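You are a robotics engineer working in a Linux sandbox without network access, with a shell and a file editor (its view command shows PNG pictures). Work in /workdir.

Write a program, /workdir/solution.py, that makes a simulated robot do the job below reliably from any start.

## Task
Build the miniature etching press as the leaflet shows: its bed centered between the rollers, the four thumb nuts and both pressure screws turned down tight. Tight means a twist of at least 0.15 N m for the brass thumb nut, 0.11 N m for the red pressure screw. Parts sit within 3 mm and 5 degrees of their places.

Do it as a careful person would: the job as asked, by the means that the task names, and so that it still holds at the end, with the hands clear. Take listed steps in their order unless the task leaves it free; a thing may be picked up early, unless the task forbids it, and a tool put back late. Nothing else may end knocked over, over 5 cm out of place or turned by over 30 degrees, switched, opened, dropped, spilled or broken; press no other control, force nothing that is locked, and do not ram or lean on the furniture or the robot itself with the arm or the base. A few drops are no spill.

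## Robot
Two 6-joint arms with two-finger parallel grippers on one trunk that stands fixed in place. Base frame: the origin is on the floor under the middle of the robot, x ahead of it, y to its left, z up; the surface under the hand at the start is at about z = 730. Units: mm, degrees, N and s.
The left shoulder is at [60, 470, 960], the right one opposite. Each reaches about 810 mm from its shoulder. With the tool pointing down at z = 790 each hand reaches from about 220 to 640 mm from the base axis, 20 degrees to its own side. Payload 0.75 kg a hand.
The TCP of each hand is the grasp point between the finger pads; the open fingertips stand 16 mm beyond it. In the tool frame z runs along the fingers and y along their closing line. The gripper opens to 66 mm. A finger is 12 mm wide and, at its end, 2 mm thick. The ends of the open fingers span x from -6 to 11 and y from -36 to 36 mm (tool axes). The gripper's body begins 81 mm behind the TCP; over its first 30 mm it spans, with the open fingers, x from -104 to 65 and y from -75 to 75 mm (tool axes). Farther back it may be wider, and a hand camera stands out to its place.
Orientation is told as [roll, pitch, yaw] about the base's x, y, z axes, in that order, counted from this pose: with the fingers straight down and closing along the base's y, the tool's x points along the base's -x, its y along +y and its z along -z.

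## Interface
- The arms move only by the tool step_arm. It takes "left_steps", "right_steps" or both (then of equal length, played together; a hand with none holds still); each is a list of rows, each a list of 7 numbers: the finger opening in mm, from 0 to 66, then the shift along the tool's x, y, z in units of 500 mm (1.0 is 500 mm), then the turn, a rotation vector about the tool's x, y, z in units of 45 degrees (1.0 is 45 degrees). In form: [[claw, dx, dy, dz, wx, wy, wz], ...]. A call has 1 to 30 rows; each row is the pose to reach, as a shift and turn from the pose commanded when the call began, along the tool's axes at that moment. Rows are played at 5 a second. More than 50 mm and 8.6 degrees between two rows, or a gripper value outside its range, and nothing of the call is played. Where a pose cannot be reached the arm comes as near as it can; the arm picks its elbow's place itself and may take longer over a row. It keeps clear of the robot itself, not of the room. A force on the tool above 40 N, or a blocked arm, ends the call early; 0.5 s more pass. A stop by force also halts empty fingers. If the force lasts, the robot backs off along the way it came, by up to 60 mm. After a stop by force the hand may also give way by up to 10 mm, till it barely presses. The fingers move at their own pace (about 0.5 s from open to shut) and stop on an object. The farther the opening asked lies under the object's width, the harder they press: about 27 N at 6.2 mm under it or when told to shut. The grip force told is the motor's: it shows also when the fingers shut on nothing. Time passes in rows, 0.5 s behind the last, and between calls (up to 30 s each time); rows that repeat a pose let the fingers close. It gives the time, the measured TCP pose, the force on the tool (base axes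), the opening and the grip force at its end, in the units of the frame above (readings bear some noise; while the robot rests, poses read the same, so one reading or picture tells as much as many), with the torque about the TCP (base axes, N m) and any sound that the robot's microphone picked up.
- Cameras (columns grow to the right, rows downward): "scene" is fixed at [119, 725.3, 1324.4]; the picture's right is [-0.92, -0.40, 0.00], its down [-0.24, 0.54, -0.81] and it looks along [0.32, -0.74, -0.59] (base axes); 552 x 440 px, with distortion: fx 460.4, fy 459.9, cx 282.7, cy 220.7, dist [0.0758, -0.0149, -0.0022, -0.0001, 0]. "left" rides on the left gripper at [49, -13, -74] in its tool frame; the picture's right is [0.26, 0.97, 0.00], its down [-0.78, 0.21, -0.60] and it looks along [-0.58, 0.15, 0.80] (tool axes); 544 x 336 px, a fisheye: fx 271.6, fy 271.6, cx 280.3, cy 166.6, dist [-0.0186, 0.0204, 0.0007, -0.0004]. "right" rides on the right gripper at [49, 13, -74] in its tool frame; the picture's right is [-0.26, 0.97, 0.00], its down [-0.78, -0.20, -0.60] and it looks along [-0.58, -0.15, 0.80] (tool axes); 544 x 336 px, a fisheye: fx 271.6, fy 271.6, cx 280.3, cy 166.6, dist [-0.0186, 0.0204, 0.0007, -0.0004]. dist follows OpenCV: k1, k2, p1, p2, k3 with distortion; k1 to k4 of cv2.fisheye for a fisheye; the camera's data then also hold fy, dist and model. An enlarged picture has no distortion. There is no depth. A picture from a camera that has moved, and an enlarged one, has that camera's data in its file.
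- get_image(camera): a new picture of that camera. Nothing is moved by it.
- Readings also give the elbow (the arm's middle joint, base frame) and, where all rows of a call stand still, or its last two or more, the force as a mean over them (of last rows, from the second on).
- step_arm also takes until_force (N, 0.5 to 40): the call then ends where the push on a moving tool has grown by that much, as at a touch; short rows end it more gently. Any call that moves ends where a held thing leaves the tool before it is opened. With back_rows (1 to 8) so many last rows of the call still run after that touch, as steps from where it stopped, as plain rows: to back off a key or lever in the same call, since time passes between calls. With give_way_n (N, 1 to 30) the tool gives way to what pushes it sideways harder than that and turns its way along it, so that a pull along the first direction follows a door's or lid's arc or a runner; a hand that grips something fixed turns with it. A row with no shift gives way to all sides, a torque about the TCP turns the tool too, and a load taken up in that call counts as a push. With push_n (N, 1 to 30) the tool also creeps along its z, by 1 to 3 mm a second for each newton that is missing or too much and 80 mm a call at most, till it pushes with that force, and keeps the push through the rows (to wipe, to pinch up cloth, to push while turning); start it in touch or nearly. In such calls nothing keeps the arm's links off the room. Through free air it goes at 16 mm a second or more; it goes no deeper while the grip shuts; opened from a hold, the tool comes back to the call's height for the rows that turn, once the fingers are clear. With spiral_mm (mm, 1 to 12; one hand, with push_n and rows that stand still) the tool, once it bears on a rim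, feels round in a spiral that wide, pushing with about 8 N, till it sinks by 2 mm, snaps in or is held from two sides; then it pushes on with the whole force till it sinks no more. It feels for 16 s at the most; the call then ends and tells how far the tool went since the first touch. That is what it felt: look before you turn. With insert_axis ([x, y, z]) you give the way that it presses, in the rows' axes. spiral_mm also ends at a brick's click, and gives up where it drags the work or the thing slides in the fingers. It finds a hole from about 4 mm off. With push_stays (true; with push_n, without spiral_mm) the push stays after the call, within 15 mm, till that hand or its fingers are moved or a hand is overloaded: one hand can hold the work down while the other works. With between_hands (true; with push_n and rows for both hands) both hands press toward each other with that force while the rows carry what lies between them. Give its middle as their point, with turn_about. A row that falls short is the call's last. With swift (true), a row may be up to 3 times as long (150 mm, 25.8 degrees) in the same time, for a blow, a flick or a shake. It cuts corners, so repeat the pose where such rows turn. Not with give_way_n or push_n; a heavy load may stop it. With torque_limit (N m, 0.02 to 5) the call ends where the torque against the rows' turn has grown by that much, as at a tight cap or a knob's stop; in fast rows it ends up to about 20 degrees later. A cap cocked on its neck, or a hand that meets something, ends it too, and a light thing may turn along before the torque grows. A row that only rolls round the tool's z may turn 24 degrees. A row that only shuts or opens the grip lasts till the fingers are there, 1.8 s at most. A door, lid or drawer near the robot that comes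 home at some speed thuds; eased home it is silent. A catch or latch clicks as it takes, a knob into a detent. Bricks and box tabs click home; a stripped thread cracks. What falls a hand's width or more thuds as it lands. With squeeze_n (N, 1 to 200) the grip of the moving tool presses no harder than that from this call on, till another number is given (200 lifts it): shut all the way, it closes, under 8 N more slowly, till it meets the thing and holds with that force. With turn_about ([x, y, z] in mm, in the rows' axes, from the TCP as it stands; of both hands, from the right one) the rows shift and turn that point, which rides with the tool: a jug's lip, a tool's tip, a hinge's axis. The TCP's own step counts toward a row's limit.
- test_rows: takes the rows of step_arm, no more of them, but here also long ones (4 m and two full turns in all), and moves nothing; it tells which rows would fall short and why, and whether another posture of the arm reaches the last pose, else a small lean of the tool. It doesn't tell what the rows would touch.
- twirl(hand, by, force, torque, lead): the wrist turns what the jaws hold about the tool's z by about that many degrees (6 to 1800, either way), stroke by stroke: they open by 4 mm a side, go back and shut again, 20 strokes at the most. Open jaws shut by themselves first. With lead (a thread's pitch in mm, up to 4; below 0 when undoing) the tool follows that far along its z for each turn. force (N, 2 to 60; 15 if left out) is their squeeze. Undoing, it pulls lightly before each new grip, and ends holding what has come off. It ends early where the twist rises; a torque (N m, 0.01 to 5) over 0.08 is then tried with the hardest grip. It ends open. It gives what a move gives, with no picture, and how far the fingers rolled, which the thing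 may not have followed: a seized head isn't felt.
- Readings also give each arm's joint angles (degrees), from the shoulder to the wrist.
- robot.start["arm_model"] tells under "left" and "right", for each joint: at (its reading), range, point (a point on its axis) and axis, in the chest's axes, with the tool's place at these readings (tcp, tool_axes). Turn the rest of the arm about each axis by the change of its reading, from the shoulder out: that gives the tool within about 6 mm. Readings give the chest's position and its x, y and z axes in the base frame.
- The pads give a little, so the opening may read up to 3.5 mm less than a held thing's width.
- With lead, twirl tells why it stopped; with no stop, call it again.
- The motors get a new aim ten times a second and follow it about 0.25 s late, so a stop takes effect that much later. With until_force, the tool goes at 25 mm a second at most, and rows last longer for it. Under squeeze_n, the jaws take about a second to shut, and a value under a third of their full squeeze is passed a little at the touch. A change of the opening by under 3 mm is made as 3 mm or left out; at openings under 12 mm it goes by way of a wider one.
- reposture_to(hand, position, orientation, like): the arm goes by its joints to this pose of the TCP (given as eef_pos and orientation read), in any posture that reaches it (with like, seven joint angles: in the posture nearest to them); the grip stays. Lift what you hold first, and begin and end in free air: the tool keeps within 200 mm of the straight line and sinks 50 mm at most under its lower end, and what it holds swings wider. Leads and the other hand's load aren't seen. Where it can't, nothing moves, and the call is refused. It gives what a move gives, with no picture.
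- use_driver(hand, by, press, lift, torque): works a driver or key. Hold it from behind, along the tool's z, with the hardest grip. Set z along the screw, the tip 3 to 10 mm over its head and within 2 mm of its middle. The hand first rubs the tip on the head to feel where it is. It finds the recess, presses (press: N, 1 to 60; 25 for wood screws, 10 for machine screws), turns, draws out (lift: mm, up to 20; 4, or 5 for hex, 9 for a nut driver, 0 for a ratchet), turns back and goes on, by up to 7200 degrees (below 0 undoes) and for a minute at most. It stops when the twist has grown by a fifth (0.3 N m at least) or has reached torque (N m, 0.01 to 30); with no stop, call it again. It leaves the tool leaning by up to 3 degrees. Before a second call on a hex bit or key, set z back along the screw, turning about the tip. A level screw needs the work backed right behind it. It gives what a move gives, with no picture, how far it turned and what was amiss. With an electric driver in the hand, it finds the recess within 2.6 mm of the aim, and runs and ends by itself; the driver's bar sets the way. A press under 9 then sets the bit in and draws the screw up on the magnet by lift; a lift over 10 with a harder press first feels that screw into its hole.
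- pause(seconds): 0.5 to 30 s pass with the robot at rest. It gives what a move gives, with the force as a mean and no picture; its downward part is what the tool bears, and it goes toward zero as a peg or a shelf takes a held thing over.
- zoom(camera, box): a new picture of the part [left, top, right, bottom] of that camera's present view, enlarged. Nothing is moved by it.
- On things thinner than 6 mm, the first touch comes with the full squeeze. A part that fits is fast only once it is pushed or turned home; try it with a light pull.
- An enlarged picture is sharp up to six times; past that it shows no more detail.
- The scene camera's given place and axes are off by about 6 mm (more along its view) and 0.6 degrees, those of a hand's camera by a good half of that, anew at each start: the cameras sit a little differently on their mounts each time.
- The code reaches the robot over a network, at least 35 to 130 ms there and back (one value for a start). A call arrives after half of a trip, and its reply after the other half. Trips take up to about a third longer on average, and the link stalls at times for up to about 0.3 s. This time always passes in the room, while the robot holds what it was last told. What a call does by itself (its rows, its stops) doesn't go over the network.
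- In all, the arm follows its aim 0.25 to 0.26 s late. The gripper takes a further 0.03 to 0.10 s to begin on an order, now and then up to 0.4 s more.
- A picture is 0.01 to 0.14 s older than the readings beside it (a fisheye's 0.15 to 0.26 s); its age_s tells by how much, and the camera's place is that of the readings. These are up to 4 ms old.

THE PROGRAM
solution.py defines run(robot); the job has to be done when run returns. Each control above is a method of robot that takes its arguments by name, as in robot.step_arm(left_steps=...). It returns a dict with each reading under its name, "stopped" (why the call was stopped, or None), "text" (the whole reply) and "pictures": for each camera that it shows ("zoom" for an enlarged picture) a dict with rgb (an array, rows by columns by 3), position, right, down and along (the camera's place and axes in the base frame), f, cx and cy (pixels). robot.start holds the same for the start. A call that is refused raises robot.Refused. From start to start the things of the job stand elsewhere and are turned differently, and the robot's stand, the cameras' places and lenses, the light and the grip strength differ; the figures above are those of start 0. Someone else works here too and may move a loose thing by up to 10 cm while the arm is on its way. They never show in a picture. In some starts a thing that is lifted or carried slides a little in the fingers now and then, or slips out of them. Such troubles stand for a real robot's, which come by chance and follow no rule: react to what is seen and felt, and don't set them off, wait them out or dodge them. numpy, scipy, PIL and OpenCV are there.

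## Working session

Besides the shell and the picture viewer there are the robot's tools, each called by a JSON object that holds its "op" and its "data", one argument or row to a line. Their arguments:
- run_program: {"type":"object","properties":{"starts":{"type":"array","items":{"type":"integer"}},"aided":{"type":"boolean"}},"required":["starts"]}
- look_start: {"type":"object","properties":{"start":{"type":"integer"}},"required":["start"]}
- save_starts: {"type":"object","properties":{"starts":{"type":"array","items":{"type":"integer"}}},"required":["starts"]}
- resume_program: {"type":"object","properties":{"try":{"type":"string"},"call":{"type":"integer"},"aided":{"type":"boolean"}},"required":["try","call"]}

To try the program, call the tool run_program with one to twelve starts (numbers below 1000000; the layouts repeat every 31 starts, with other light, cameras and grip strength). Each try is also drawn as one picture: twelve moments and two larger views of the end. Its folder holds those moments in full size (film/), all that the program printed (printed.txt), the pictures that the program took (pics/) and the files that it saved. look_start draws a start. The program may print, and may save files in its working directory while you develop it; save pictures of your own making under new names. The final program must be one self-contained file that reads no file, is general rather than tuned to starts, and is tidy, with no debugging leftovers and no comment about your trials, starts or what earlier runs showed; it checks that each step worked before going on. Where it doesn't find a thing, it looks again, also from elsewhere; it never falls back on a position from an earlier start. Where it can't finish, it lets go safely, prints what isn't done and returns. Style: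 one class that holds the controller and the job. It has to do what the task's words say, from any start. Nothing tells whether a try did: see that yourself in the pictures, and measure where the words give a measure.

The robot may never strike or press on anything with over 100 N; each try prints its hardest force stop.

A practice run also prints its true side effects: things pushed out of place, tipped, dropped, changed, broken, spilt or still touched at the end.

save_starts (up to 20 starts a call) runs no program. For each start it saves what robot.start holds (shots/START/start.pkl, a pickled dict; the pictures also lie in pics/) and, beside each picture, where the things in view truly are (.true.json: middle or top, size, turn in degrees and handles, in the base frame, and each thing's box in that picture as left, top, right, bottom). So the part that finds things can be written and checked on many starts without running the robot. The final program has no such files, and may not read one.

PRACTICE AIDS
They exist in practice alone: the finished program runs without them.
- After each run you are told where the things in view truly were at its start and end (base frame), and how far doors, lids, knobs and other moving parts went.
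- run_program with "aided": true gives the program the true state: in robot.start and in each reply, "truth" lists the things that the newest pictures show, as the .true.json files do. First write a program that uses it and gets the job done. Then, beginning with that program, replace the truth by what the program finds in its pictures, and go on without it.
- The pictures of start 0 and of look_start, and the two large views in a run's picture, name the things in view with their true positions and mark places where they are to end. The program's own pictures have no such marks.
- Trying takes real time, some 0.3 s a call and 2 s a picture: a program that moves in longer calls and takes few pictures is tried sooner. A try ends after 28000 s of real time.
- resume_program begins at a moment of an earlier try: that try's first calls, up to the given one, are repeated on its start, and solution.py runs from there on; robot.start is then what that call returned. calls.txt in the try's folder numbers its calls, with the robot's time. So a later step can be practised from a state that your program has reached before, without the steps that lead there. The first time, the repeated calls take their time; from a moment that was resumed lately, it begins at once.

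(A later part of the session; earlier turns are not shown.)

```bash
cd /workdir && wc -l src/*.py dev/*.py && cat build.sh show.sh
```

```text
   125 src/a_geo.py
   261 src/b_shape.py
   168 src/c_vis.py
   135 src/d_core.py
   249 src/e_look.py
   168 src/f_plan.py
    91 dev/base.py
    30 dev/c1.py
    28 dev/dims.py
    20 dev/e1.py
    31 dev/e2.py
    27 dev/e3.py
    25 dev/e4.py
    25 dev/f1.py
    45 dev/f2.py
    58 dev/geo.py
    61 dev/harness.py
    26 dev/k1.py
    32 dev/k2.py
    24 dev/k3.py
   851 dev/lib.py
    44 dev/m0.py
    13 dev/replay.py
    11 dev/t1.py
     9 dev/t2.py
    34 dev/util.py
   237 dev/vis.py
    15 dev/x1.py
     7 dev/x2.py
    24 dev/x3.py
  2874 total
#!/bin/sh
cd /workdir; cat src/[a-z]_*.py > dev/lib.py
if [ -n "$1" ]; then cat dev/lib.py dev/harness.py dev/$1.py > solution.py; else cp dev/lib.py solution.py; fi
python3 -m py_compile solution.py
#!/bin/sh
# last run dir (or given glob): print notes
cd /workdir; ls -d runs/${1}* | tail -1
```

```bash
cd /workdir && cat src/a_geo.py src/b_shape.py
```

```text
"""Builds the miniature etching press with two soft arms, guided by the hand cameras.

Poses are 4x4 matrices in mm; angles are in degrees.
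"""
from functools import lru_cache
from itertools import product
from types import SimpleNamespace as Record

import cv2
import numpy as np
from scipy.optimize import least_squares
from scipy.spatial import ConvexHull
from scipy.spatial.transform import Rotation

TABLE = 730.


# ---------------------------------------------------------------- poses

def rot(axis, degrees):
    c, s = np.cos(np.radians(degrees)), np.sin(np.radians(degrees))
    i, j = {'x': (1, 2), 'y': (2, 0), 'z': (0, 1)}[axis]
    pose = np.eye(4)
    pose[i, i], pose[i, j], pose[j, i], pose[j, j] = c, -s, s, c
    return pose


def shift(x=0., y=0., z=0.):
    pose = np.eye(4)
    pose[:3, 3] = x, y, z
    return pose


def twist(v):
    """The pose for a shift and a rotation vector."""
    pose = shift(*v[:3])
    pose[:3, :3] = Rotation.from_rotvec(np.array(v[3:], float), degrees=True).as_matrix()
    return pose


def untwist(pose):
    return np.r_[pose[:3, 3], Rotation.from_matrix(pose[:3, :3]).as_rotvec(degrees=True)]


def inv(pose):
    back = np.eye(4)
    back[:3, :3] = pose[:3, :3].T
    back[:3, 3] = -pose[:3, :3].T @ pose[:3, 3]
    return back


def apply(pose, points):
    return np.asarray(points, float) @ pose[:3, :3].T + pose[:3, 3]


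def unit(v):
    v = np.asarray(v, float)
    return v / (np.linalg.norm(v, axis=-1, keepdims=True) + 1e-12)


def norm(v):
    return float(np.linalg.norm(v))


def wrap(angle, period=360.):
    return (angle + period / 2) % period - period / 2


def angle(a, b):
    return float(np.degrees(np.arccos(np.clip(unit(a) @ unit(b), -1, 1))))


def heading(v):
    return float(np.degrees(np.arctan2(v[1], v[0])))


def placed(pose, position):
    """The same orientation at another position."""
    return shift(*(np.asarray(position, float) - pose[:3, 3])) @ pose


def aligned(pose, own, way):
    """The pose, turned about its origin as little as it takes to point its vector `own` along `way`."""
    now = pose[:3, :3] @ own
    return placed(twist([0, 0, 0, *unit(np.cross(now, way)) * angle(now, way)]) @ pose, pose[:3, 3])


def blend(a, b, share):
    return a @ twist(untwist(inv(a) @ b) * share)


UP = np.array([0., 0., 1.])
DOWN = rot('y', 180)
NUDGES = [twist(.01 * row) for row in np.eye(6)]


# ---------------------------------------------------------------- the arms' links

UPPER_ARM, FOREARM, HAND = np.array([60., 0., 300.]), 300., 199.8
JOINT_LOW, JOINT_HIGH = np.array([-170, -95, 24, -165, 14, -168.]), np.array([170, 66, 170, 165, 120, 168.])


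def shoulder(side):
    return np.array([60., 470. * side, 960.])


def forward(side, q):
    return (shift(*shoulder(side)) @ rot('z', -side * q[0]) @ rot('y', q[1]) @ shift(*UPPER_ARM) @ rot('y', q[2])
            @ shift(z=FOREARM) @ rot('z', -side * q[3]) @ rot('y', q[4]) @ rot('z', -side * q[5]) @ shift(z=HAND))


def wrist(side, pose):
    """The wrist as seen from the shoulder."""
    return pose[:3, 3] - HAND * pose[:3, 2] - shoulder(side)


def inverse(side, pose):
    w, upper = wrist(side, pose), norm(UPPER_ARM)
    crook = np.arctan2(UPPER_ARM[0], UPPER_ARM[2])
    bend = np.arccos(np.clip((w @ w - upper ** 2 - FOREARM ** 2) / (2 * upper * FOREARM), -1, 1))
    lean = np.arctan2(np.hypot(w[0], w[1]), w[2]) - np.arctan2(FOREARM * np.sin(bend), upper + FOREARM * np.cos(bend))
    rest = (rot('z', heading(w)) @ rot('y', np.degrees(lean + bend))).T @ pose
    return np.array([-side * heading(w), np.degrees(lean - crook), np.degrees(bend + crook), -side * heading(rest[:2, 2]),
                     angle(rest[:3, 2], UP), -side * heading([-rest[2, 0], rest[2, 1]])])


# ---------------------------------------------------------------- shapes made of convex pieces

def piece(corners=None, lines=(), rings=(), rods=()):
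    hulls = [] if corners is None else [np.asarray(corners, float)]
    return Record(hulls=hulls, solids=[np.unique(ConvexHull(h).equations.round(5), axis=0) for h in hulls],
                  lines=list(lines), rings=list(rings), rods=list(rods))


def join(*pieces):
    shape = Record(**{key: sum((getattr(p, key) for p in pieces), []) for key in ('hulls', 'solids', 'lines', 'rings', 'rods')})
    shape.corners, shape.samples = np.concatenate(shape.hulls), {}
    shape.radius = np.linalg.norm(shape.corners, axis=1).max()
    return shape


def loft(a, b):
    """The solid between two outlines with matching corners."""
    a, b = np.array(a, float), np.array(b, float)
    return piece(np.r_[a, b], [line for i in range(len(a)) for line in ((a[i], a[i - 1]), (b[i], b[i - 1]), (a[i], b[i]))])


def prism(outline, y0, y1):
    return loft(*([(x, y, z) for x, z in outline] for y in (y0, y1)))


def block(x0, x1, y0, y1, z0, z1):
    return prism([(x0, z0), (x1, z0), (x1, z1), (x0, z1)], y0, y1)


def circle(centre, axis, radius):
    u = unit(np.cross(axis, [1, .1, .2])) * radius
    return np.array(centre, float), u, np.cross(unit(axis), u)


def ring(centre, radius):
    return piece(rings=[circle(centre, UP, radius)])


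def rod(a, b, radius, rims=(0, 1)):
    a, b = np.array(a, float), np.array(b, float)
    _, u, v = circle(a, b - a, radius)
    t = np.arange(16)[:, None] * np.pi / 8
    rim = np.cos(t) * u + np.sin(t) * v
    return piece(np.r_[a + rim, b + rim], rings=[((a, b)[i], u, v) for i in rims], rods=[(a, b, radius)])


def spaced(a, b, step):
    n = int(norm(b - a) / step + .5)
    return a + (b - a) * ((np.arange(n) + .75) / (n + .5))[:, None]


def edges(shape, step, eye=None):
    """Points on a shape's edges, and on the outlines of its rods as seen from eye, with their directions."""
    if step not in shape.samples:
        points = [spaced(a, b, step) for a, b in shape.lines]
        ways = [np.tile(unit(b - a), (len(p), 1)) for p, (a, b) in zip(points, shape.lines)]
        for centre, u, v in shape.rings:
            n = max(10, int(2 * np.pi * norm(u) / step))
            t = np.arange(n)[:, None] * 2 * np.pi / n
            points.append(centre + np.cos(t) * u + np.sin(t) * v)
            ways.append(unit(np.cos(t) * v - np.sin(t) * u))
        shape.samples[step] = np.concatenate(points), np.concatenate(ways)
    points, ways = ([part] for part in shape.samples[step])
    for a, b, radius in shape.rods if eye is not None else ():
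        axis, spine = unit(b - a), spaced(a, b, step)
        out = eye - a - axis * ((eye - a) @ axis)
        c = min(radius / (norm(out) + 1e-9), 1.)
        for s in (-1, 1):
            points.append(spine + radius * (c * unit(out) + s * np.sqrt(1 - c * c) * np.cross(axis, unit(out))))
            ways.append(np.tile(axis, (len(spine), 1)))
    return np.concatenate(points), np.concatenate(ways)


def hides(shape, points, eye, grow):
    """Which of the points the shape, grown by so much, hides from eye (all in its own axes)."""
    hidden = np.zeros(len(points), bool)
    for planes in shape.solids:
        near = points @ planes[:, :3].T + planes[:, 3] - grow
        slope = planes[:, :3] @ eye + planes[:, 3] - grow - near
        cut = -near / np.where(np.abs(slope) < 1e-9, 1e-9, slope)
        hidden |= np.where(slope < 0, cut, 0).max(1) < np.where(slope >= 0, cut, 1).min(1)
    return hidden


def gap(a, pose_a, b, pose_b, enough=25.):
    """About how much room there is between two shapes; below zero they overlap."""
    room = enough
    for first, second, into in ((a, b, inv(pose_b) @ pose_a), (b, a, inv(pose_a) @ pose_b)):
        points = apply(into, np.r_[first.corners, edges(first, 4.)[0]])
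        points = points[((points > second.corners.min(0) - room) & (points < second.corners.max(0) + room)).all(1)]
        for planes in second.solids if len(points) else ():
            room = min(room, (points @ planes[:, :3].T + planes[:, 3]).max(1).min())
    return room


def frame_shape():
    pieces = [block(-85, 85, -60, 60, 0, 9.5)]
    for y in (-1, 1):
        pieces.append(block(-10.6, 10.6, y * 36.2, y * 48, 9.5, 17.9))
        for x in (-1, 1):
            pieces += [prism([(x * 10.6, 9.5), (x * 48, 9.5), (x * 40, 82.2), (x * 10.6, 82.2)], y * 36.2, y * 48),
                       rod((x * 30, y * 42, 82.2), (x * 30, y * 42, 103), 2.9, rims=(0,)), ring((x * 30, y * 42, 104), 2.2),
                       block(x * 62.9, x * 73.6, y * 29.5, y * 35.7, 9.5, 47.2)]
    return join(*pieces, *(block(x * 62.2, x * 74, -29.5, 29.5, 9.5, 43.2) for x in (-1, 1)))


def bearing_shape(half, floor, throat, mouth, flare, up):
    """A flanged U whose mouth points along up * z; floor and flare are heights from its back."""
    back, top = -up * half, up * half
    pieces = []
    for y0, y1, x in ((-9.5, -6.5, 13.9), (6.5, 9.5, 13.9), (-6.5, 6.5, 10.)):
        pieces.append(block(-x, x, y0, y1, back, back + up * floor))
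        pieces += [prism([(s * throat, back + up * floor), (s * x, back + up * floor), (s * x, top), (s * mouth, top),
                          (s * throat, back + up * flare)], y0, y1) for s in (-1, 1)]
    return join(*pieces)


def bridge_shape():
    return join(block(-42, 42, -8, 8, -5, 4.9), rod((0, 0, 4.9), (0, 0, 8.1), 6.8), ring((0, 0, 8.1), 2.75),
                ring((0, 0, 8.1), 4.05), *(ring((x, 0, z), 3.43) for x in (-30, 30) for z in (-5, 4.9)))


def nut_shape():
    return join(rod((0, 0, -7), (0, 0, -2), 5.1, rims=(0,)), rod((0, 0, -2), (0, 0, 6.2), 9.7),
                ring((0, 0, 7), 8.93), ring((0, 0, 7), 4.), ring((0, 0, 6.2), 3.2))


def screw_shape():
    return join(rod((0, 0, -22), (0, 0, -6), 3., rims=(0,)), rod((0, 0, -6), (0, 0, 12), 6., rims=(0,)),
                rod((0, 0, 12), (0, 0, 20.9), 12.7), ring((0, 0, 22), 11.85))


def roller_shape(wheel):
    pieces = [rod((0, -31, 0), (0, 31, 0), 13.), rod((0, 31, 0), (0, 53.7, 0), 4.95, rims=(1,)),
              rod((0, -31, 0), (0, -62 if wheel else -53.7, 0), 4.95, rims=(1,))]
    return join(*pieces, *[rod((0, -62, 0), (0, -73.8, 0), 21.2)] * wheel)


def finger_point(x, up, side, opening, outer):
    return np.array([x, side * (opening / 2 + (min(1.6 + .44 * up, 16 + .12 * up) if outer else .05 + .095 * up)), 16 - up])


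def finger_outline(up, back, front, side, opening):
    return [finger_point(x, up, side, opening, outer) for x, outer in ((back, 0), (front, 0), (front, 1), (back, 1))]


def tip_shape(opening):
    """The tapering ends of both fingers, in the tool's axes."""
    pieces = []
    for side in (-1, 1):
        a, b = (finger_outline(up, -1.5 - .344 * up, 8.4 + .2 * up, side, opening) for up in (0, 42))
        window = [(finger_point(2.35, 18, side, opening, 0), finger_point(x, 42, side, opening, 0)) for x in (7.25, -6.05)]
        pieces.append(piece(a + b, [*zip(a, b), *window, (a[0], a[1]), (a[1], a[2])]))
    return join(*pieces)


@lru_cache(None)
def finger_shape(opening):
    levels = (42, -16, 17), (49, -18, 19), (56, -20, 26.5), (66, -23, 28.5), (80, -24, 17), (97, -22, 20)
    return join(tip_shape(opening), *(loft(finger_outline(*low, side, opening), finger_outline(*high, side, opening))
                                      for side in (-1, 1) for low, high in zip(levels, levels[1:])))


@lru_cache(None)
def hand_shape(opening):
    """Fingers, their rail, the wrist, the camera and the housing opposite it."""
    return join(finger_shape(opening), block(-22, 22, -75, 75, -108, -81), block(-28, 28, -32, 32, -200, -108),
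                block(40, 65, -23, 23, -94, -68), block(-104, -28, -28, 28, -155, -105))


def rest_shape():
    return join(block(-62, 62, -58, 58, 0, 6), *(block(-54, 54, y - 3, y + 3, 6, 20) for y in (-43, 43)))


def screw_block_shape():
    return join(block(-50, 50, -18, 18, 0, 22), *(ring((x, 0, 22), 3.6) for x in (-26, 26)))


def grasps(point, width, turn=0, tilts=(0,), cost=0., lead=3.4):
    """Tool poses in a thing's axes with the fingertips at a point, closing along its y axis turned by `turn`."""
    return [Record(tool=shift(*point) @ rot('z', turn) @ rot('y', tilt) @ DOWN @ rot('z', flip) @ shift(-lead, 0, -16),
                   width=width, cost=cost) for tilt in tilts for flip in (0, 180)]


def lying(height, axis='x', degrees=0.):
    return shift(z=height) @ rot(axis, degrees)


ALL_ROUND, HALF_TURN = range(0, 360, 10), [np.eye(4), rot('z', 180)]
SPINS, ROLLS = [rot('z', a) for a in range(0, 360, 15)], [rot('y', a) for a in ALL_ROUND]
ROLLER_TILTS = 0, -10, 10, -20, 20

# The sorts of things. area: of its patch of colour in mm^2; middle: of that patch; alike: turns that leave it the same;
# rests: the ways it can lie, the usual one first; grasps: for putting it in place; handles: only for moving it about.
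FRAME = Record(name='frame', shape=frame_shape(), colour='blue', count=1, area=(9000, 60000), middle=(0, 0, 30),
               alike=HALF_TURN, rests=[lying(0)], grasps=[], handles=[])
LOWER = Record(name='lower bearing', shape=bearing_shape(8.9, 6.6, 5.4, 7.6, 13.8, 1), colour='brass', count=2,
               area=(150, 1500), middle=(0, 0, 0), alike=HALF_TURN,
               rests=[lying(9), lying(9.5, 'x', 90), lying(14, 'y', 90), lying(9, 'x', 180)],
               grasps=grasps((0, 0, -5.5), 19, 0, (0, -10, 10)),
               handles=grasps((0, 0, -5), 19, 0, ALL_ROUND) + grasps((0, 7, 0), 27.8, 90, ALL_ROUND, 1))
UPPER = Record(name='upper bearing', shape=bearing_shape(10.9, 9.4, 5.55, 8.65, 16, -1), colour='grey', count=2,
               area=(200, 1700), middle=(0, 0, 0), alike=HALF_TURN,
               rests=[lying(11), lying(9.5, 'x', 90), lying(14, 'y', 90), lying(11, 'x', 180)],
               grasps=grasps((0, 0, 5), 19, 0, (0, -10, 10)),
               handles=grasps((0, 0, 5), 19, 0, ALL_ROUND) + grasps((0, 7, 0), 27.8, 90, ALL_ROUND, 1))
BRIDGE = Record(name='bridge', shape=bridge_shape(), colour='blue', count=2, area=(350, 2800), middle=(0, 0, 0),
                alike=HALF_TURN, rests=[lying(5), lying(8, 'x', 90), lying(8, 'x', 180)],
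                grasps=grasps((0, 0, -1.5), 16, 0, (0, -10, 10)),
                handles=grasps((0, 0, 0), 16, 0, ALL_ROUND) + grasps((20, 0, 0), 16, 0, ALL_ROUND, .5))
NUT = Record(name='thumb nut', shape=nut_shape(), colour='brass', count=4, area=(40, 800), middle=(0, 0, 0), alike=SPINS,
             rests=[lying(7), lying(9.7, 'x', 90), lying(7, 'x', 180)],
             grasps=grasps((0, 0, -.5), 19.4, lead=2)[:1], handles=grasps((0, 0, 1), 19.4, 0, ALL_ROUND))
SCREW = Record(name='pressure screw', shape=screw_shape(), colour='red', count=2, area=(150, 1200), middle=(0, 0, 17),
               alike=SPINS, rests=[lying(28), lying(7.5, 'x', 73), lying(22, 'x', 180)],
               grasps=grasps((0, 0, 13.5), 25.4, lead=2)[:1], handles=grasps((0, 0, 15), 25.4, 0, ALL_ROUND))
WHEEL = Record(name='handwheel roller', shape=roller_shape(True), colour='red', count=1, area=(300, 2200),
               middle=(0, -68, 0), alike=ROLLS, rests=[lying(25), lying(15.6, 'x', -4.9)],
               grasps=grasps((0, -4, -4), 26, 90, ROLLER_TILTS), handles=[])
ROLLER = Record(name='plain roller', shape=roller_shape(False), colour='grey', count=1, area=(500, 3500),
                middle=(0, 0, 0), alike=ROLLS + [rot('z', 180) @ roll for roll in ROLLS], rests=[lying(25), lying(13)],
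                grasps=grasps((0, 0, -4), 26, 90, ROLLER_TILTS), handles=[])
BED = Record(name='bed', shape=join(block(-95, 95, -29, 29, -4, 4)), colour='orange', count=1, area=(5000, 16000),
             middle=(0, 0, 0), alike=HALF_TURN, rests=[lying(4)],
             grasps=grasps((55, 0, -1), 58, 0, (0, 10, 20)) + grasps((85, 0, -1), 58, 0, (0, -10, 10, 20), 3),
             handles=grasps((0, 0, -1), 58, 0, range(-40, 41, 10)) + grasps((45, 0, -1), 58, 0, range(-40, 41, 10), 1))
REST = Record(name='roller rest', shape=rest_shape(), colour='wood', count=1, area=(4500, 20000), middle=(0, 0, 0),
              alike=HALF_TURN, rests=[lying(0)], grasps=[], handles=[])
BLOCK = Record(name='screw block', shape=screw_block_shape(), colour='wood', count=1, area=(1300, 7000),
               middle=(0, 0, 15), alike=HALF_TURN, rests=[lying(0)], grasps=[], handles=[])
KINDS = FRAME, BED, BRIDGE, LOWER, UPPER, NUT, SCREW, WHEEL, ROLLER, BLOCK, REST


def seats(kind, places, height, entry, drop=0.):
    """Places in the frame's axes; a part first meets the frame at the height `entry` and is let go `drop` above its place."""
    return [Record(kind=kind, pose=shift(x, y, height), entry=entry - height, drop=drop) for x, y in places]


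MIDDLE, SIDES, STUDS = [(0, 0)], [(0, -42), (0, 42)], [(30, 42), (-30, -42), (-30, 42), (30, -42)]
LAID = (seats(LOWER, SIDES, 26.9, 91.2) + seats(WHEEL, MIDDLE, 29.6, 49) + seats(BED, MIDDLE, 47.2, 51.3)
        + seats(ROLLER, MIDDLE, 64.2, 66) + seats(UPPER, SIDES, 67.6, 93.2, 7) + seats(BRIDGE, SIDES, 87.2, 109))
SCREWED = seats(NUT, STUDS, 99.1, 111) + seats(SCREW, SIDES, 100.5, 117.2)
PLATFORM = join(block(-100, 185, -700, 700, 600, 843))


def nearest_alike(kind, pose, other):
    """Of the poses that put a thing just where `pose` does, the one turned most like `other`."""
    if kind.alike is SPINS:
        return aligned(placed(other, pose[:3, 3]), UP, pose[:3, 2])
    if kind in (WHEEL, ROLLER):
        way = pose[:3, 1] * (np.sign(pose[:3, 1] @ other[:3, 1]) if kind is ROLLER else 1)
        return aligned(placed(other, pose[:3, 3]), [0, 1, 0], way)
    return max((pose @ turn for turn in kind.alike), key=lambda p: np.trace(p[:3, :3].T @ other[:3, :3]))


def difference(kind, pose, other):
    """How far apart two poses of a thing are, in mm and degrees."""
    way = untwist(inv(nearest_alike(kind, pose, other)) @ other)
    return norm(way[:3]), norm(way[3:])
```

```bash
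cd /workdir && cat src/c_vis.py src/d_core.py
```

```text
# ---------------------------------------------------------------- pictures (points are in the camera's axes)

def make_view(picture):
    told = shift(*picture['position'])
    told[:3, :3] = Rotation.from_matrix(np.array([picture[k] for k in ('right', 'down', 'along')]).T).as_matrix()
    rgb = np.ascontiguousarray(picture['rgb'])
    r, g, b = np.moveaxis(np.log(cv2.GaussianBlur(rgb.astype(np.float32), (0, 0), .8) + 14), 2, 0)
    return Record(rgb=rgb, told=told, size=np.array(rgb.shape[1::-1]), tone=np.dstack([(r + g + b) / 3, 1.2 * (r - g), .9 * (b - g)]),
                  f=np.array([picture['f'], picture.get('fy', picture['f'])]), centre=np.array([picture['cx'], picture['cy']]),
                  fisheye=np.r_[picture['dist'][::-1], 1] if picture.get('model') == 'fisheye' else None, responses={})


def project(view, points):
    p = np.atleast_2d(points)
    if view.fisheye is None:
        return p[:, :2] / np.maximum(p[:, 2:], 1.) * view.f + view.centre
    r = np.hypot(p[:, 0], p[:, 1]) + 1e-9
    t = np.arctan2(r, p[:, 2])
    return p[:, :2] * (t * np.polyval(view.fisheye, t * t) / r)[:, None] * view.f + view.centre


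def rays(view, pixels):
    xy = (np.atleast_2d(pixels) - view.centre) / view.f
    if view.fisheye is None:
        return unit(np.c_[xy, np.ones(len(xy))])
    t = bent = np.linalg.norm(xy, axis=1, keepdims=True) + 1e-9
    for _ in range(5):
        t = bent / np.polyval(view.fisheye, t * t)
    return np.c_[xy / bent * np.sin(t), np.cos(t)]


def inside(view, pixels, margin=3):
    return ((pixels >= margin) & (pixels <= view.size - 1 - margin)).all(-1)


def visible(view, shape, pose, blockers, spacing=6.):
    """The edge points that the picture should show, and their directions, in the shape's axes."""
    eye = inv(pose)[:3, 3]
    step = float(2 ** (np.round(2 * np.log2(spacing * norm(pose[:3, 3]) / view.f[0])) / 2))
    points, ways = edges(shape, step, eye)
    seen = apply(pose, points)
    keep = inside(view, project(view, seen)) & (seen[:, 2] > 15) & (np.abs((ways * unit(eye - points)).sum(1)) < .97)
    for other, place, grow in [(shape, pose, -.12), *blockers]:
        back = inv(place)
        keep[keep] = ~hides(other, apply(back, seen[keep]), back[:3, 3], grow)
    return points[keep], ways[keep]


def normals_at(view, pose, points, ways):
    pixels = project(view, apply(pose, points))
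    along = unit(project(view, apply(pose, points + .2 * ways)) - pixels)
    return pixels, np.c_[-along[:, 1], along[:, 0]]


def match(view, pixels, normals, reach):
    """For each edge point: how far along its normal the likeliest colour step lies, and how clear that step is."""
    offsets = np.arange(-np.ceil(reach) - 2, np.ceil(reach) + 2.1)
    profile = 0
    for side in (-1.5, 0, 1.5):
        at = (pixels[:, None] + normals[:, None] * offsets[:, None] + side * normals[:, None, ::-1] * [1, -1]).astype(np.float32)
        profile = profile + cv2.remap(view.tone, at[..., 0], at[..., 1], cv2.INTER_LINEAR, borderMode=cv2.BORDER_REPLICATE) / 3
    slope = np.linalg.norm(profile[:, 2:] - profile[:, :-2], axis=2) / 2
    left, mid, right = slope[:, :-2], slope[:, 1:-1], slope[:, 2:]
    peak = (mid >= left) & (mid > right) & (mid > .012)
    offset = np.where(peak, offsets[2:-2] + .5 * (left - right) / np.minimum(left - 2 * mid + right, -1e-9), 0)
    trust = peak * np.minimum(mid / .07, 1) * (1 + np.minimum(mid, .3))
    best = np.argmax(trust / (1 + (offset / (.4 * reach)) ** 2), axis=1)
    return offset[np.arange(len(best)), best], trust[np.arange(len(best)), best]


def stiffness(slack, pose=np.eye(4)):
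    """The weight of a prior, in the axes of a thing at pose, that is off by slack (shifts, then turns) in outer axes."""
    axes = np.kron(np.eye(2), pose[:3, :3])
    return axes.T @ np.diag(1 / np.array(slack, float) ** 2) @ axes


def fit(view, shape, pose, blockers, stiff, reaches, prior=None):
    """Refines a pose on the picture's edges, looking as many pixels to either side as reaches gives for each round."""
    prior, information = pose if prior is None else prior, stiff
    for turn, reach in enumerate(reaches):
        if turn % 2 == 0:
            points, ways = visible(view, shape, pose, blockers)
        if len(points) < 12:
            return Record(pose=pose, score=0., count=len(points), information=information)
        pixels, normals = normals_at(view, pose, points, ways)
        offset, trust = match(view, pixels, normals, reach)
        goal = (pixels * normals).sum(1) + offset
        for _ in range(3):
            place, *nudged = ((project(view, apply(pose @ n, points)) * normals).sum(1) for n in [np.eye(4), *NUDGES])
            jacobian = (np.array(nudged) - place).T / .01
            weight = .3 * trust / (1 + ((goal - place) / (.35 * reach)) ** 2) ** 2 * (2 / reach) ** 2
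            information = jacobian.T @ (weight[:, None] * jacobian) + stiff
            pull = jacobian.T @ (weight * (goal - place)) - stiff @ untwist(inv(prior) @ pose)
            pose = pose @ twist(np.linalg.solve(information, pull))
    offset, trust = match(view, *normals_at(view, pose, points, ways), 3)
    score = float(np.mean(np.minimum(trust * 2, 1) * np.exp(-(offset / 2) ** 2)))
    return Record(pose=pose, score=score, count=len(points), information=information)


def responses(view, blur):
    """For eight edge directions: how near each pixel lies to such an edge."""
    if blur not in view.responses:
        gx, gy = (cv2.Sobel(view.tone, cv2.CV_32F, *d, scale=1 / 8) for d in ((1, 0), (0, 1)))
        xx, xy, yy = (gx * gx).sum(2), (gx * gy).sum(2), (gy * gy).sum(2)
        power = xx + yy + 1e-9
        strength = np.clip((np.sqrt(power) - .012) / .05, 0, 1)
        maps = []
        for k in range(8):
            c, s = np.cos(k * np.pi / 8), np.sin(k * np.pi / 8)
            layer = (strength * ((c * c * xx + 2 * c * s * xy + s * s * yy) / power) ** 6).astype(np.float32)
            maps.append(cv2.GaussianBlur(cv2.dilate(layer, np.ones((blur | 1,) * 2, np.uint8)), (0, 0), .6 * blur))
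        view.responses[blur] = np.array(maps)
    return view.responses[blur]


def search(view, shape, poses, blockers, radius, blur=5, keep=3):
    """The best of the poses, each shifted across the line of sight by up to radius pixels."""
    maps = np.pad(responses(view, blur), ((0, 0), (radius, radius), (radius, radius)))
    stride = max(1, blur * 3 // 4)
    grid = np.arange(-(radius // stride), radius // stride + 1) * stride
    found = []
    for pose in poses:
        points, ways = visible(view, shape, pose, blockers, spacing=10.)
        if len(points) < 10:
            continue
        pixels, normals = normals_at(view, pose, points, ways)
        way = np.round(np.arctan2(normals[:, 1], normals[:, 0]) * 8 / np.pi).astype(int) % 8
        u, v = (np.round(pixels).astype(int) + radius).T
        score = maps[way[:, None, None], v[:, None, None] + grid[:, None], u[:, None, None] + grid].mean(0)
        dv, du = np.unravel_index(score.argmax(), score.shape)
        a, b = rays(view, [pixels.mean(0), pixels.mean(0) + [grid[du], grid[dv]]])
        found.append((score.max(), shift(*(b - a) * np.linalg.norm(apply(pose, points), axis=1).mean()) @ pose))
    return [pose for _, pose in sorted(found, key=lambda f: -f[0])[:keep]]


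def colours(view, table):
    """A mask for each colour of the job, told from the table's own colour in this camera."""
    red, blue = view.tone[..., 1] - table[0], view.tone[..., 2] - table[1]
    return {'table': (np.hypot(red, blue) < .065) & (view.tone[..., 0] > 3.9),
            'blue': (red < -.12) & (blue > .1),
            'brass': (blue < -.17) & (blue < -.85 * red),
            'wood': (red > .17) & (blue < -.3 * red) & (blue > -.85 * red),
            'orange': (red > .33) & (red < .85) & (blue > -.4 * red),
            'red': (red > .75) & (blue > -.3 * red),
            'grey': (np.hypot(red - .11, blue - .07) < .075) & (red + blue > .08)}


def ground_points(view, camera, height=TABLE):
    """Where each pixel's ray meets the level at that height."""
    v, u = np.mgrid[:view.size[1], :view.size[0]]
    ways = rays(view, np.c_[u.ravel(), v.ravel()]) @ camera[:3, :3].T
    points = camera[:3, 3] + ways * ((height - camera[2, 3]) / np.minimum(ways[:, 2:], -.05))
    return points.reshape(*u.shape, 3)


def silhouette(view, shape, pose):
    mask = np.zeros(view.size[::-1], np.uint8)
    for corners in shape.hulls:
        points = apply(pose, corners)
        if points[:, 2].min() > 5:
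            cv2.fillConvexPoly(mask, cv2.convexHull(project(view, points).round().astype(np.int32)), 1)
    return mask > 0


def grown(mask, pixels):
    return cv2.dilate(mask.astype(np.uint8), cv2.getStructuringElement(cv2.MORPH_ELLIPSE, (2 * pixels + 1,) * 2)) > 0


# ---------------------------------------------------------------- the robot and the job

EYES = {'left': twist([48.8, -13.3, -73.8, -31.1, -24., 72.45]), 'right': twist([48.5, 11.7, -74.4, -25.6, -33.4, 100.8])}
DROOP = np.array([0, .5, .3, 0, .6, 0])
REACH = 594.
CLEAR = TABLE + 150.
CELL, MAP_CORNER, MAP_SIZE = 4., np.array([120., -600.]), (180, 300)


class PressBuilder:
    """The controller for both arms, and the job."""

    def __init__(self, robot):
        self.robot, self.reading = robot, robot.start
        self.left, self.right = self.arms = [
            Record(name=name, side=side, slots=slots, eye=EYES[name], opening=66., held=None, grip=None,
                   droop=DROOP, command=None, lens=make_view(robot.start['pictures'][name]), table=None)
            for name, side, slots in (('left', 1, slice(0, 6)), ('right', -1, slice(6, 12)))]
        # What the joints' readings are off by, for both arms, then the frame's x, y and turn.
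        self.belief = np.zeros(15)
        self.doubt = np.diag(np.r_[[2, 2, 2, 3.5, 3.5, 3.5] * 2, 50, 50, 20] ** 2)
        self.things, self.frame = [], None
        self.bare = np.zeros(MAP_SIZE, bool)

    # ------------------------------------------------------------ readings and motion

    def call(self, control, **arguments):
        reply = getattr(self.robot, control)(**arguments)
        if 'left_eef_pos' in reply:
            for arm in self.arms:
                key = arm.name + '_joint angles'
                moved = np.abs(np.subtract(reply[key], self.reading[key])).max()
                self.doubt[arm.slots, arm.slots] += np.eye(6) * min(.002 * moved, .1)
            self.reading = reply
        return reply

    def read_joints(self, arm):
        pose = shift(*self.reading[arm.name + '_eef_pos'])
        pose[:3, :3] = Rotation.from_euler('xyz', self.reading[arm.name + '_orientation'], degrees=True).as_matrix()
        return inverse(arm.side, pose @ DOWN)

    def tool(self, arm):
        """Where the tool truly is."""
        return forward(arm.side, self.read_joints(arm) + self.belief[arm.slots])

    def camera(self, arm):
        return self.tool(arm) @ arm.eye

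    def width(self, arm):
        return self.reading[arm.name + '_gripper_width']

    def reaches(self, arm, pose, limit=REACH):
        joints = inverse(arm.side, pose) - self.belief[arm.slots]
        return norm(wrist(arm.side, pose)) < limit and (joints > JOINT_LOW).all() and (joints < JOINT_HIGH).all()

    def drawn_in(self, arm, pose):
        """The pose, moved level toward the shoulder as far as it takes to be in reach."""
        x, y, z = wrist(arm.side, pose)
        over = np.hypot(x, y) - np.sqrt((REACH + 2) ** 2 - z * z)
        return shift(*unit([-x, -y]) * max(over, 0)) @ pose

    def aim(self, arm, pose):
        """The command that brings the tool to this true pose."""
        return forward(arm.side, inverse(arm.side, pose) - self.belief[arm.slots] - arm.droop)

    def learn_droop(self, arm):
        arm.droop = self.read_joints(arm) - inverse(arm.side, arm.command)

    def play(self, arm, commands, **options):
        """Sends one row for each command; returns why the arm stopped early, if it did."""
        for first in range(0, len(commands), 20):
            chunk = commands[first:first + 20]
            rows = [[float(arm.opening), *(untwist(inv(arm.command) @ c) / [500, 500, 500, 45, 45, 45]).tolist()] for c in chunk]
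            reply = self.call('step_arm', **{arm.name + '_steps': rows}, **options)
            arm.command = chunk[-1]
            if reply['stopped']:
                arm.command = forward(arm.side, self.read_joints(arm) - arm.droop)
                return reply['stopped']
        return None

    def glide(self, arm, poses, pace=12., rest=1, **options):
        """Moves along straight lines through true poses, by `pace` mm a row."""
        commands = [arm.command]
        for goal in (self.aim(arm, pose) for pose in poses):
            start = commands[-1]
            way = untwist(inv(start) @ goal)
            count = int(max(norm(way[:3]) / pace, norm(way[3:]) / 6)) + 1
            commands += [blend(start, goal, (k + 1) / count) for k in range(count)]
        return self.play(arm, commands[1:] + commands[-1:] * rest, **options)

    def reposture(self, arm, pose):
        """Goes to a true pose by the joints; this also makes the commanded pose known again."""
        command = self.aim(arm, pose)
        reply = self.call('reposture_to', hand=arm.name, position=command[:3, 3].tolist(),
                          orientation=Rotation.from_matrix((command @ DOWN)[:3, :3]).as_euler('xyz', degrees=True).tolist(),
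                          like=np.insert(inverse(arm.side, command), 2, 0).tolist())
        arm.command = forward(arm.side, self.read_joints(arm) - arm.droop) if reply['stopped'] else command

    def lowest(self, arm, pose):
        points = np.r_[hand_shape(66).corners, apply(arm.grip, arm.held.kind.shape.corners) if arm.held else np.zeros((0, 3))]
        return apply(pose, points)[:, 2].min()

    def travel(self, arm, pose, level=CLEAR):
        """Goes up, across and down to a pose."""
        arm.droop = DROOP
        ends = [self.tool(arm), pose]
        for extra in range(0, 100, 10):
            start, goal = (self.drawn_in(arm, shift(z=max(0, level + extra - self.lowest(arm, p))) @ p) for p in ends)
            way = np.linspace(inverse(arm.side, start), inverse(arm.side, goal), 9)
            if min(self.lowest(arm, forward(arm.side, q)) for q in way) > level - 8:
                break
        if start[2, 3] > ends[0][2, 3] + 8:
            self.glide(arm, [self.drawn_in(arm, placed(ends[0], [*ends[0][:2, 3], start[2, 3]]))], 30, 0)
        self.reposture(arm, goal)
        self.glide(arm, [pose], 25)

    def park(self, arm):
        self.travel(arm, shift(330, 450 * arm.side, TABLE + 230) @ DOWN)

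    def set_opening(self, arm, opening, **options):
        arm.opening = opening
        return self.play(arm, [arm.command], **options)

    def settle(self, arm, pose, tolerance=.3, lift=18., tries=4):
        """Comes down on a pose, always the same way so that the joints' friction repeats, till it is met."""
        out = unit([*wrist(arm.side, pose)[:2], 0])
        above = [self.drawn_in(arm, shift(*(lift * UP + 9 * np.cross(UP, out) + 2 * out)) @ pose), shift(z=.55 * lift) @ pose]
        for _ in range(tries):
            self.glide(arm, above + [pose], 8)
            self.learn_droop(arm)
            miss = self.tool(arm)[:3, 3] - pose[:3, 3]
            if norm(miss[:2]) < tolerance and abs(miss[2]) < 1:
                break
```

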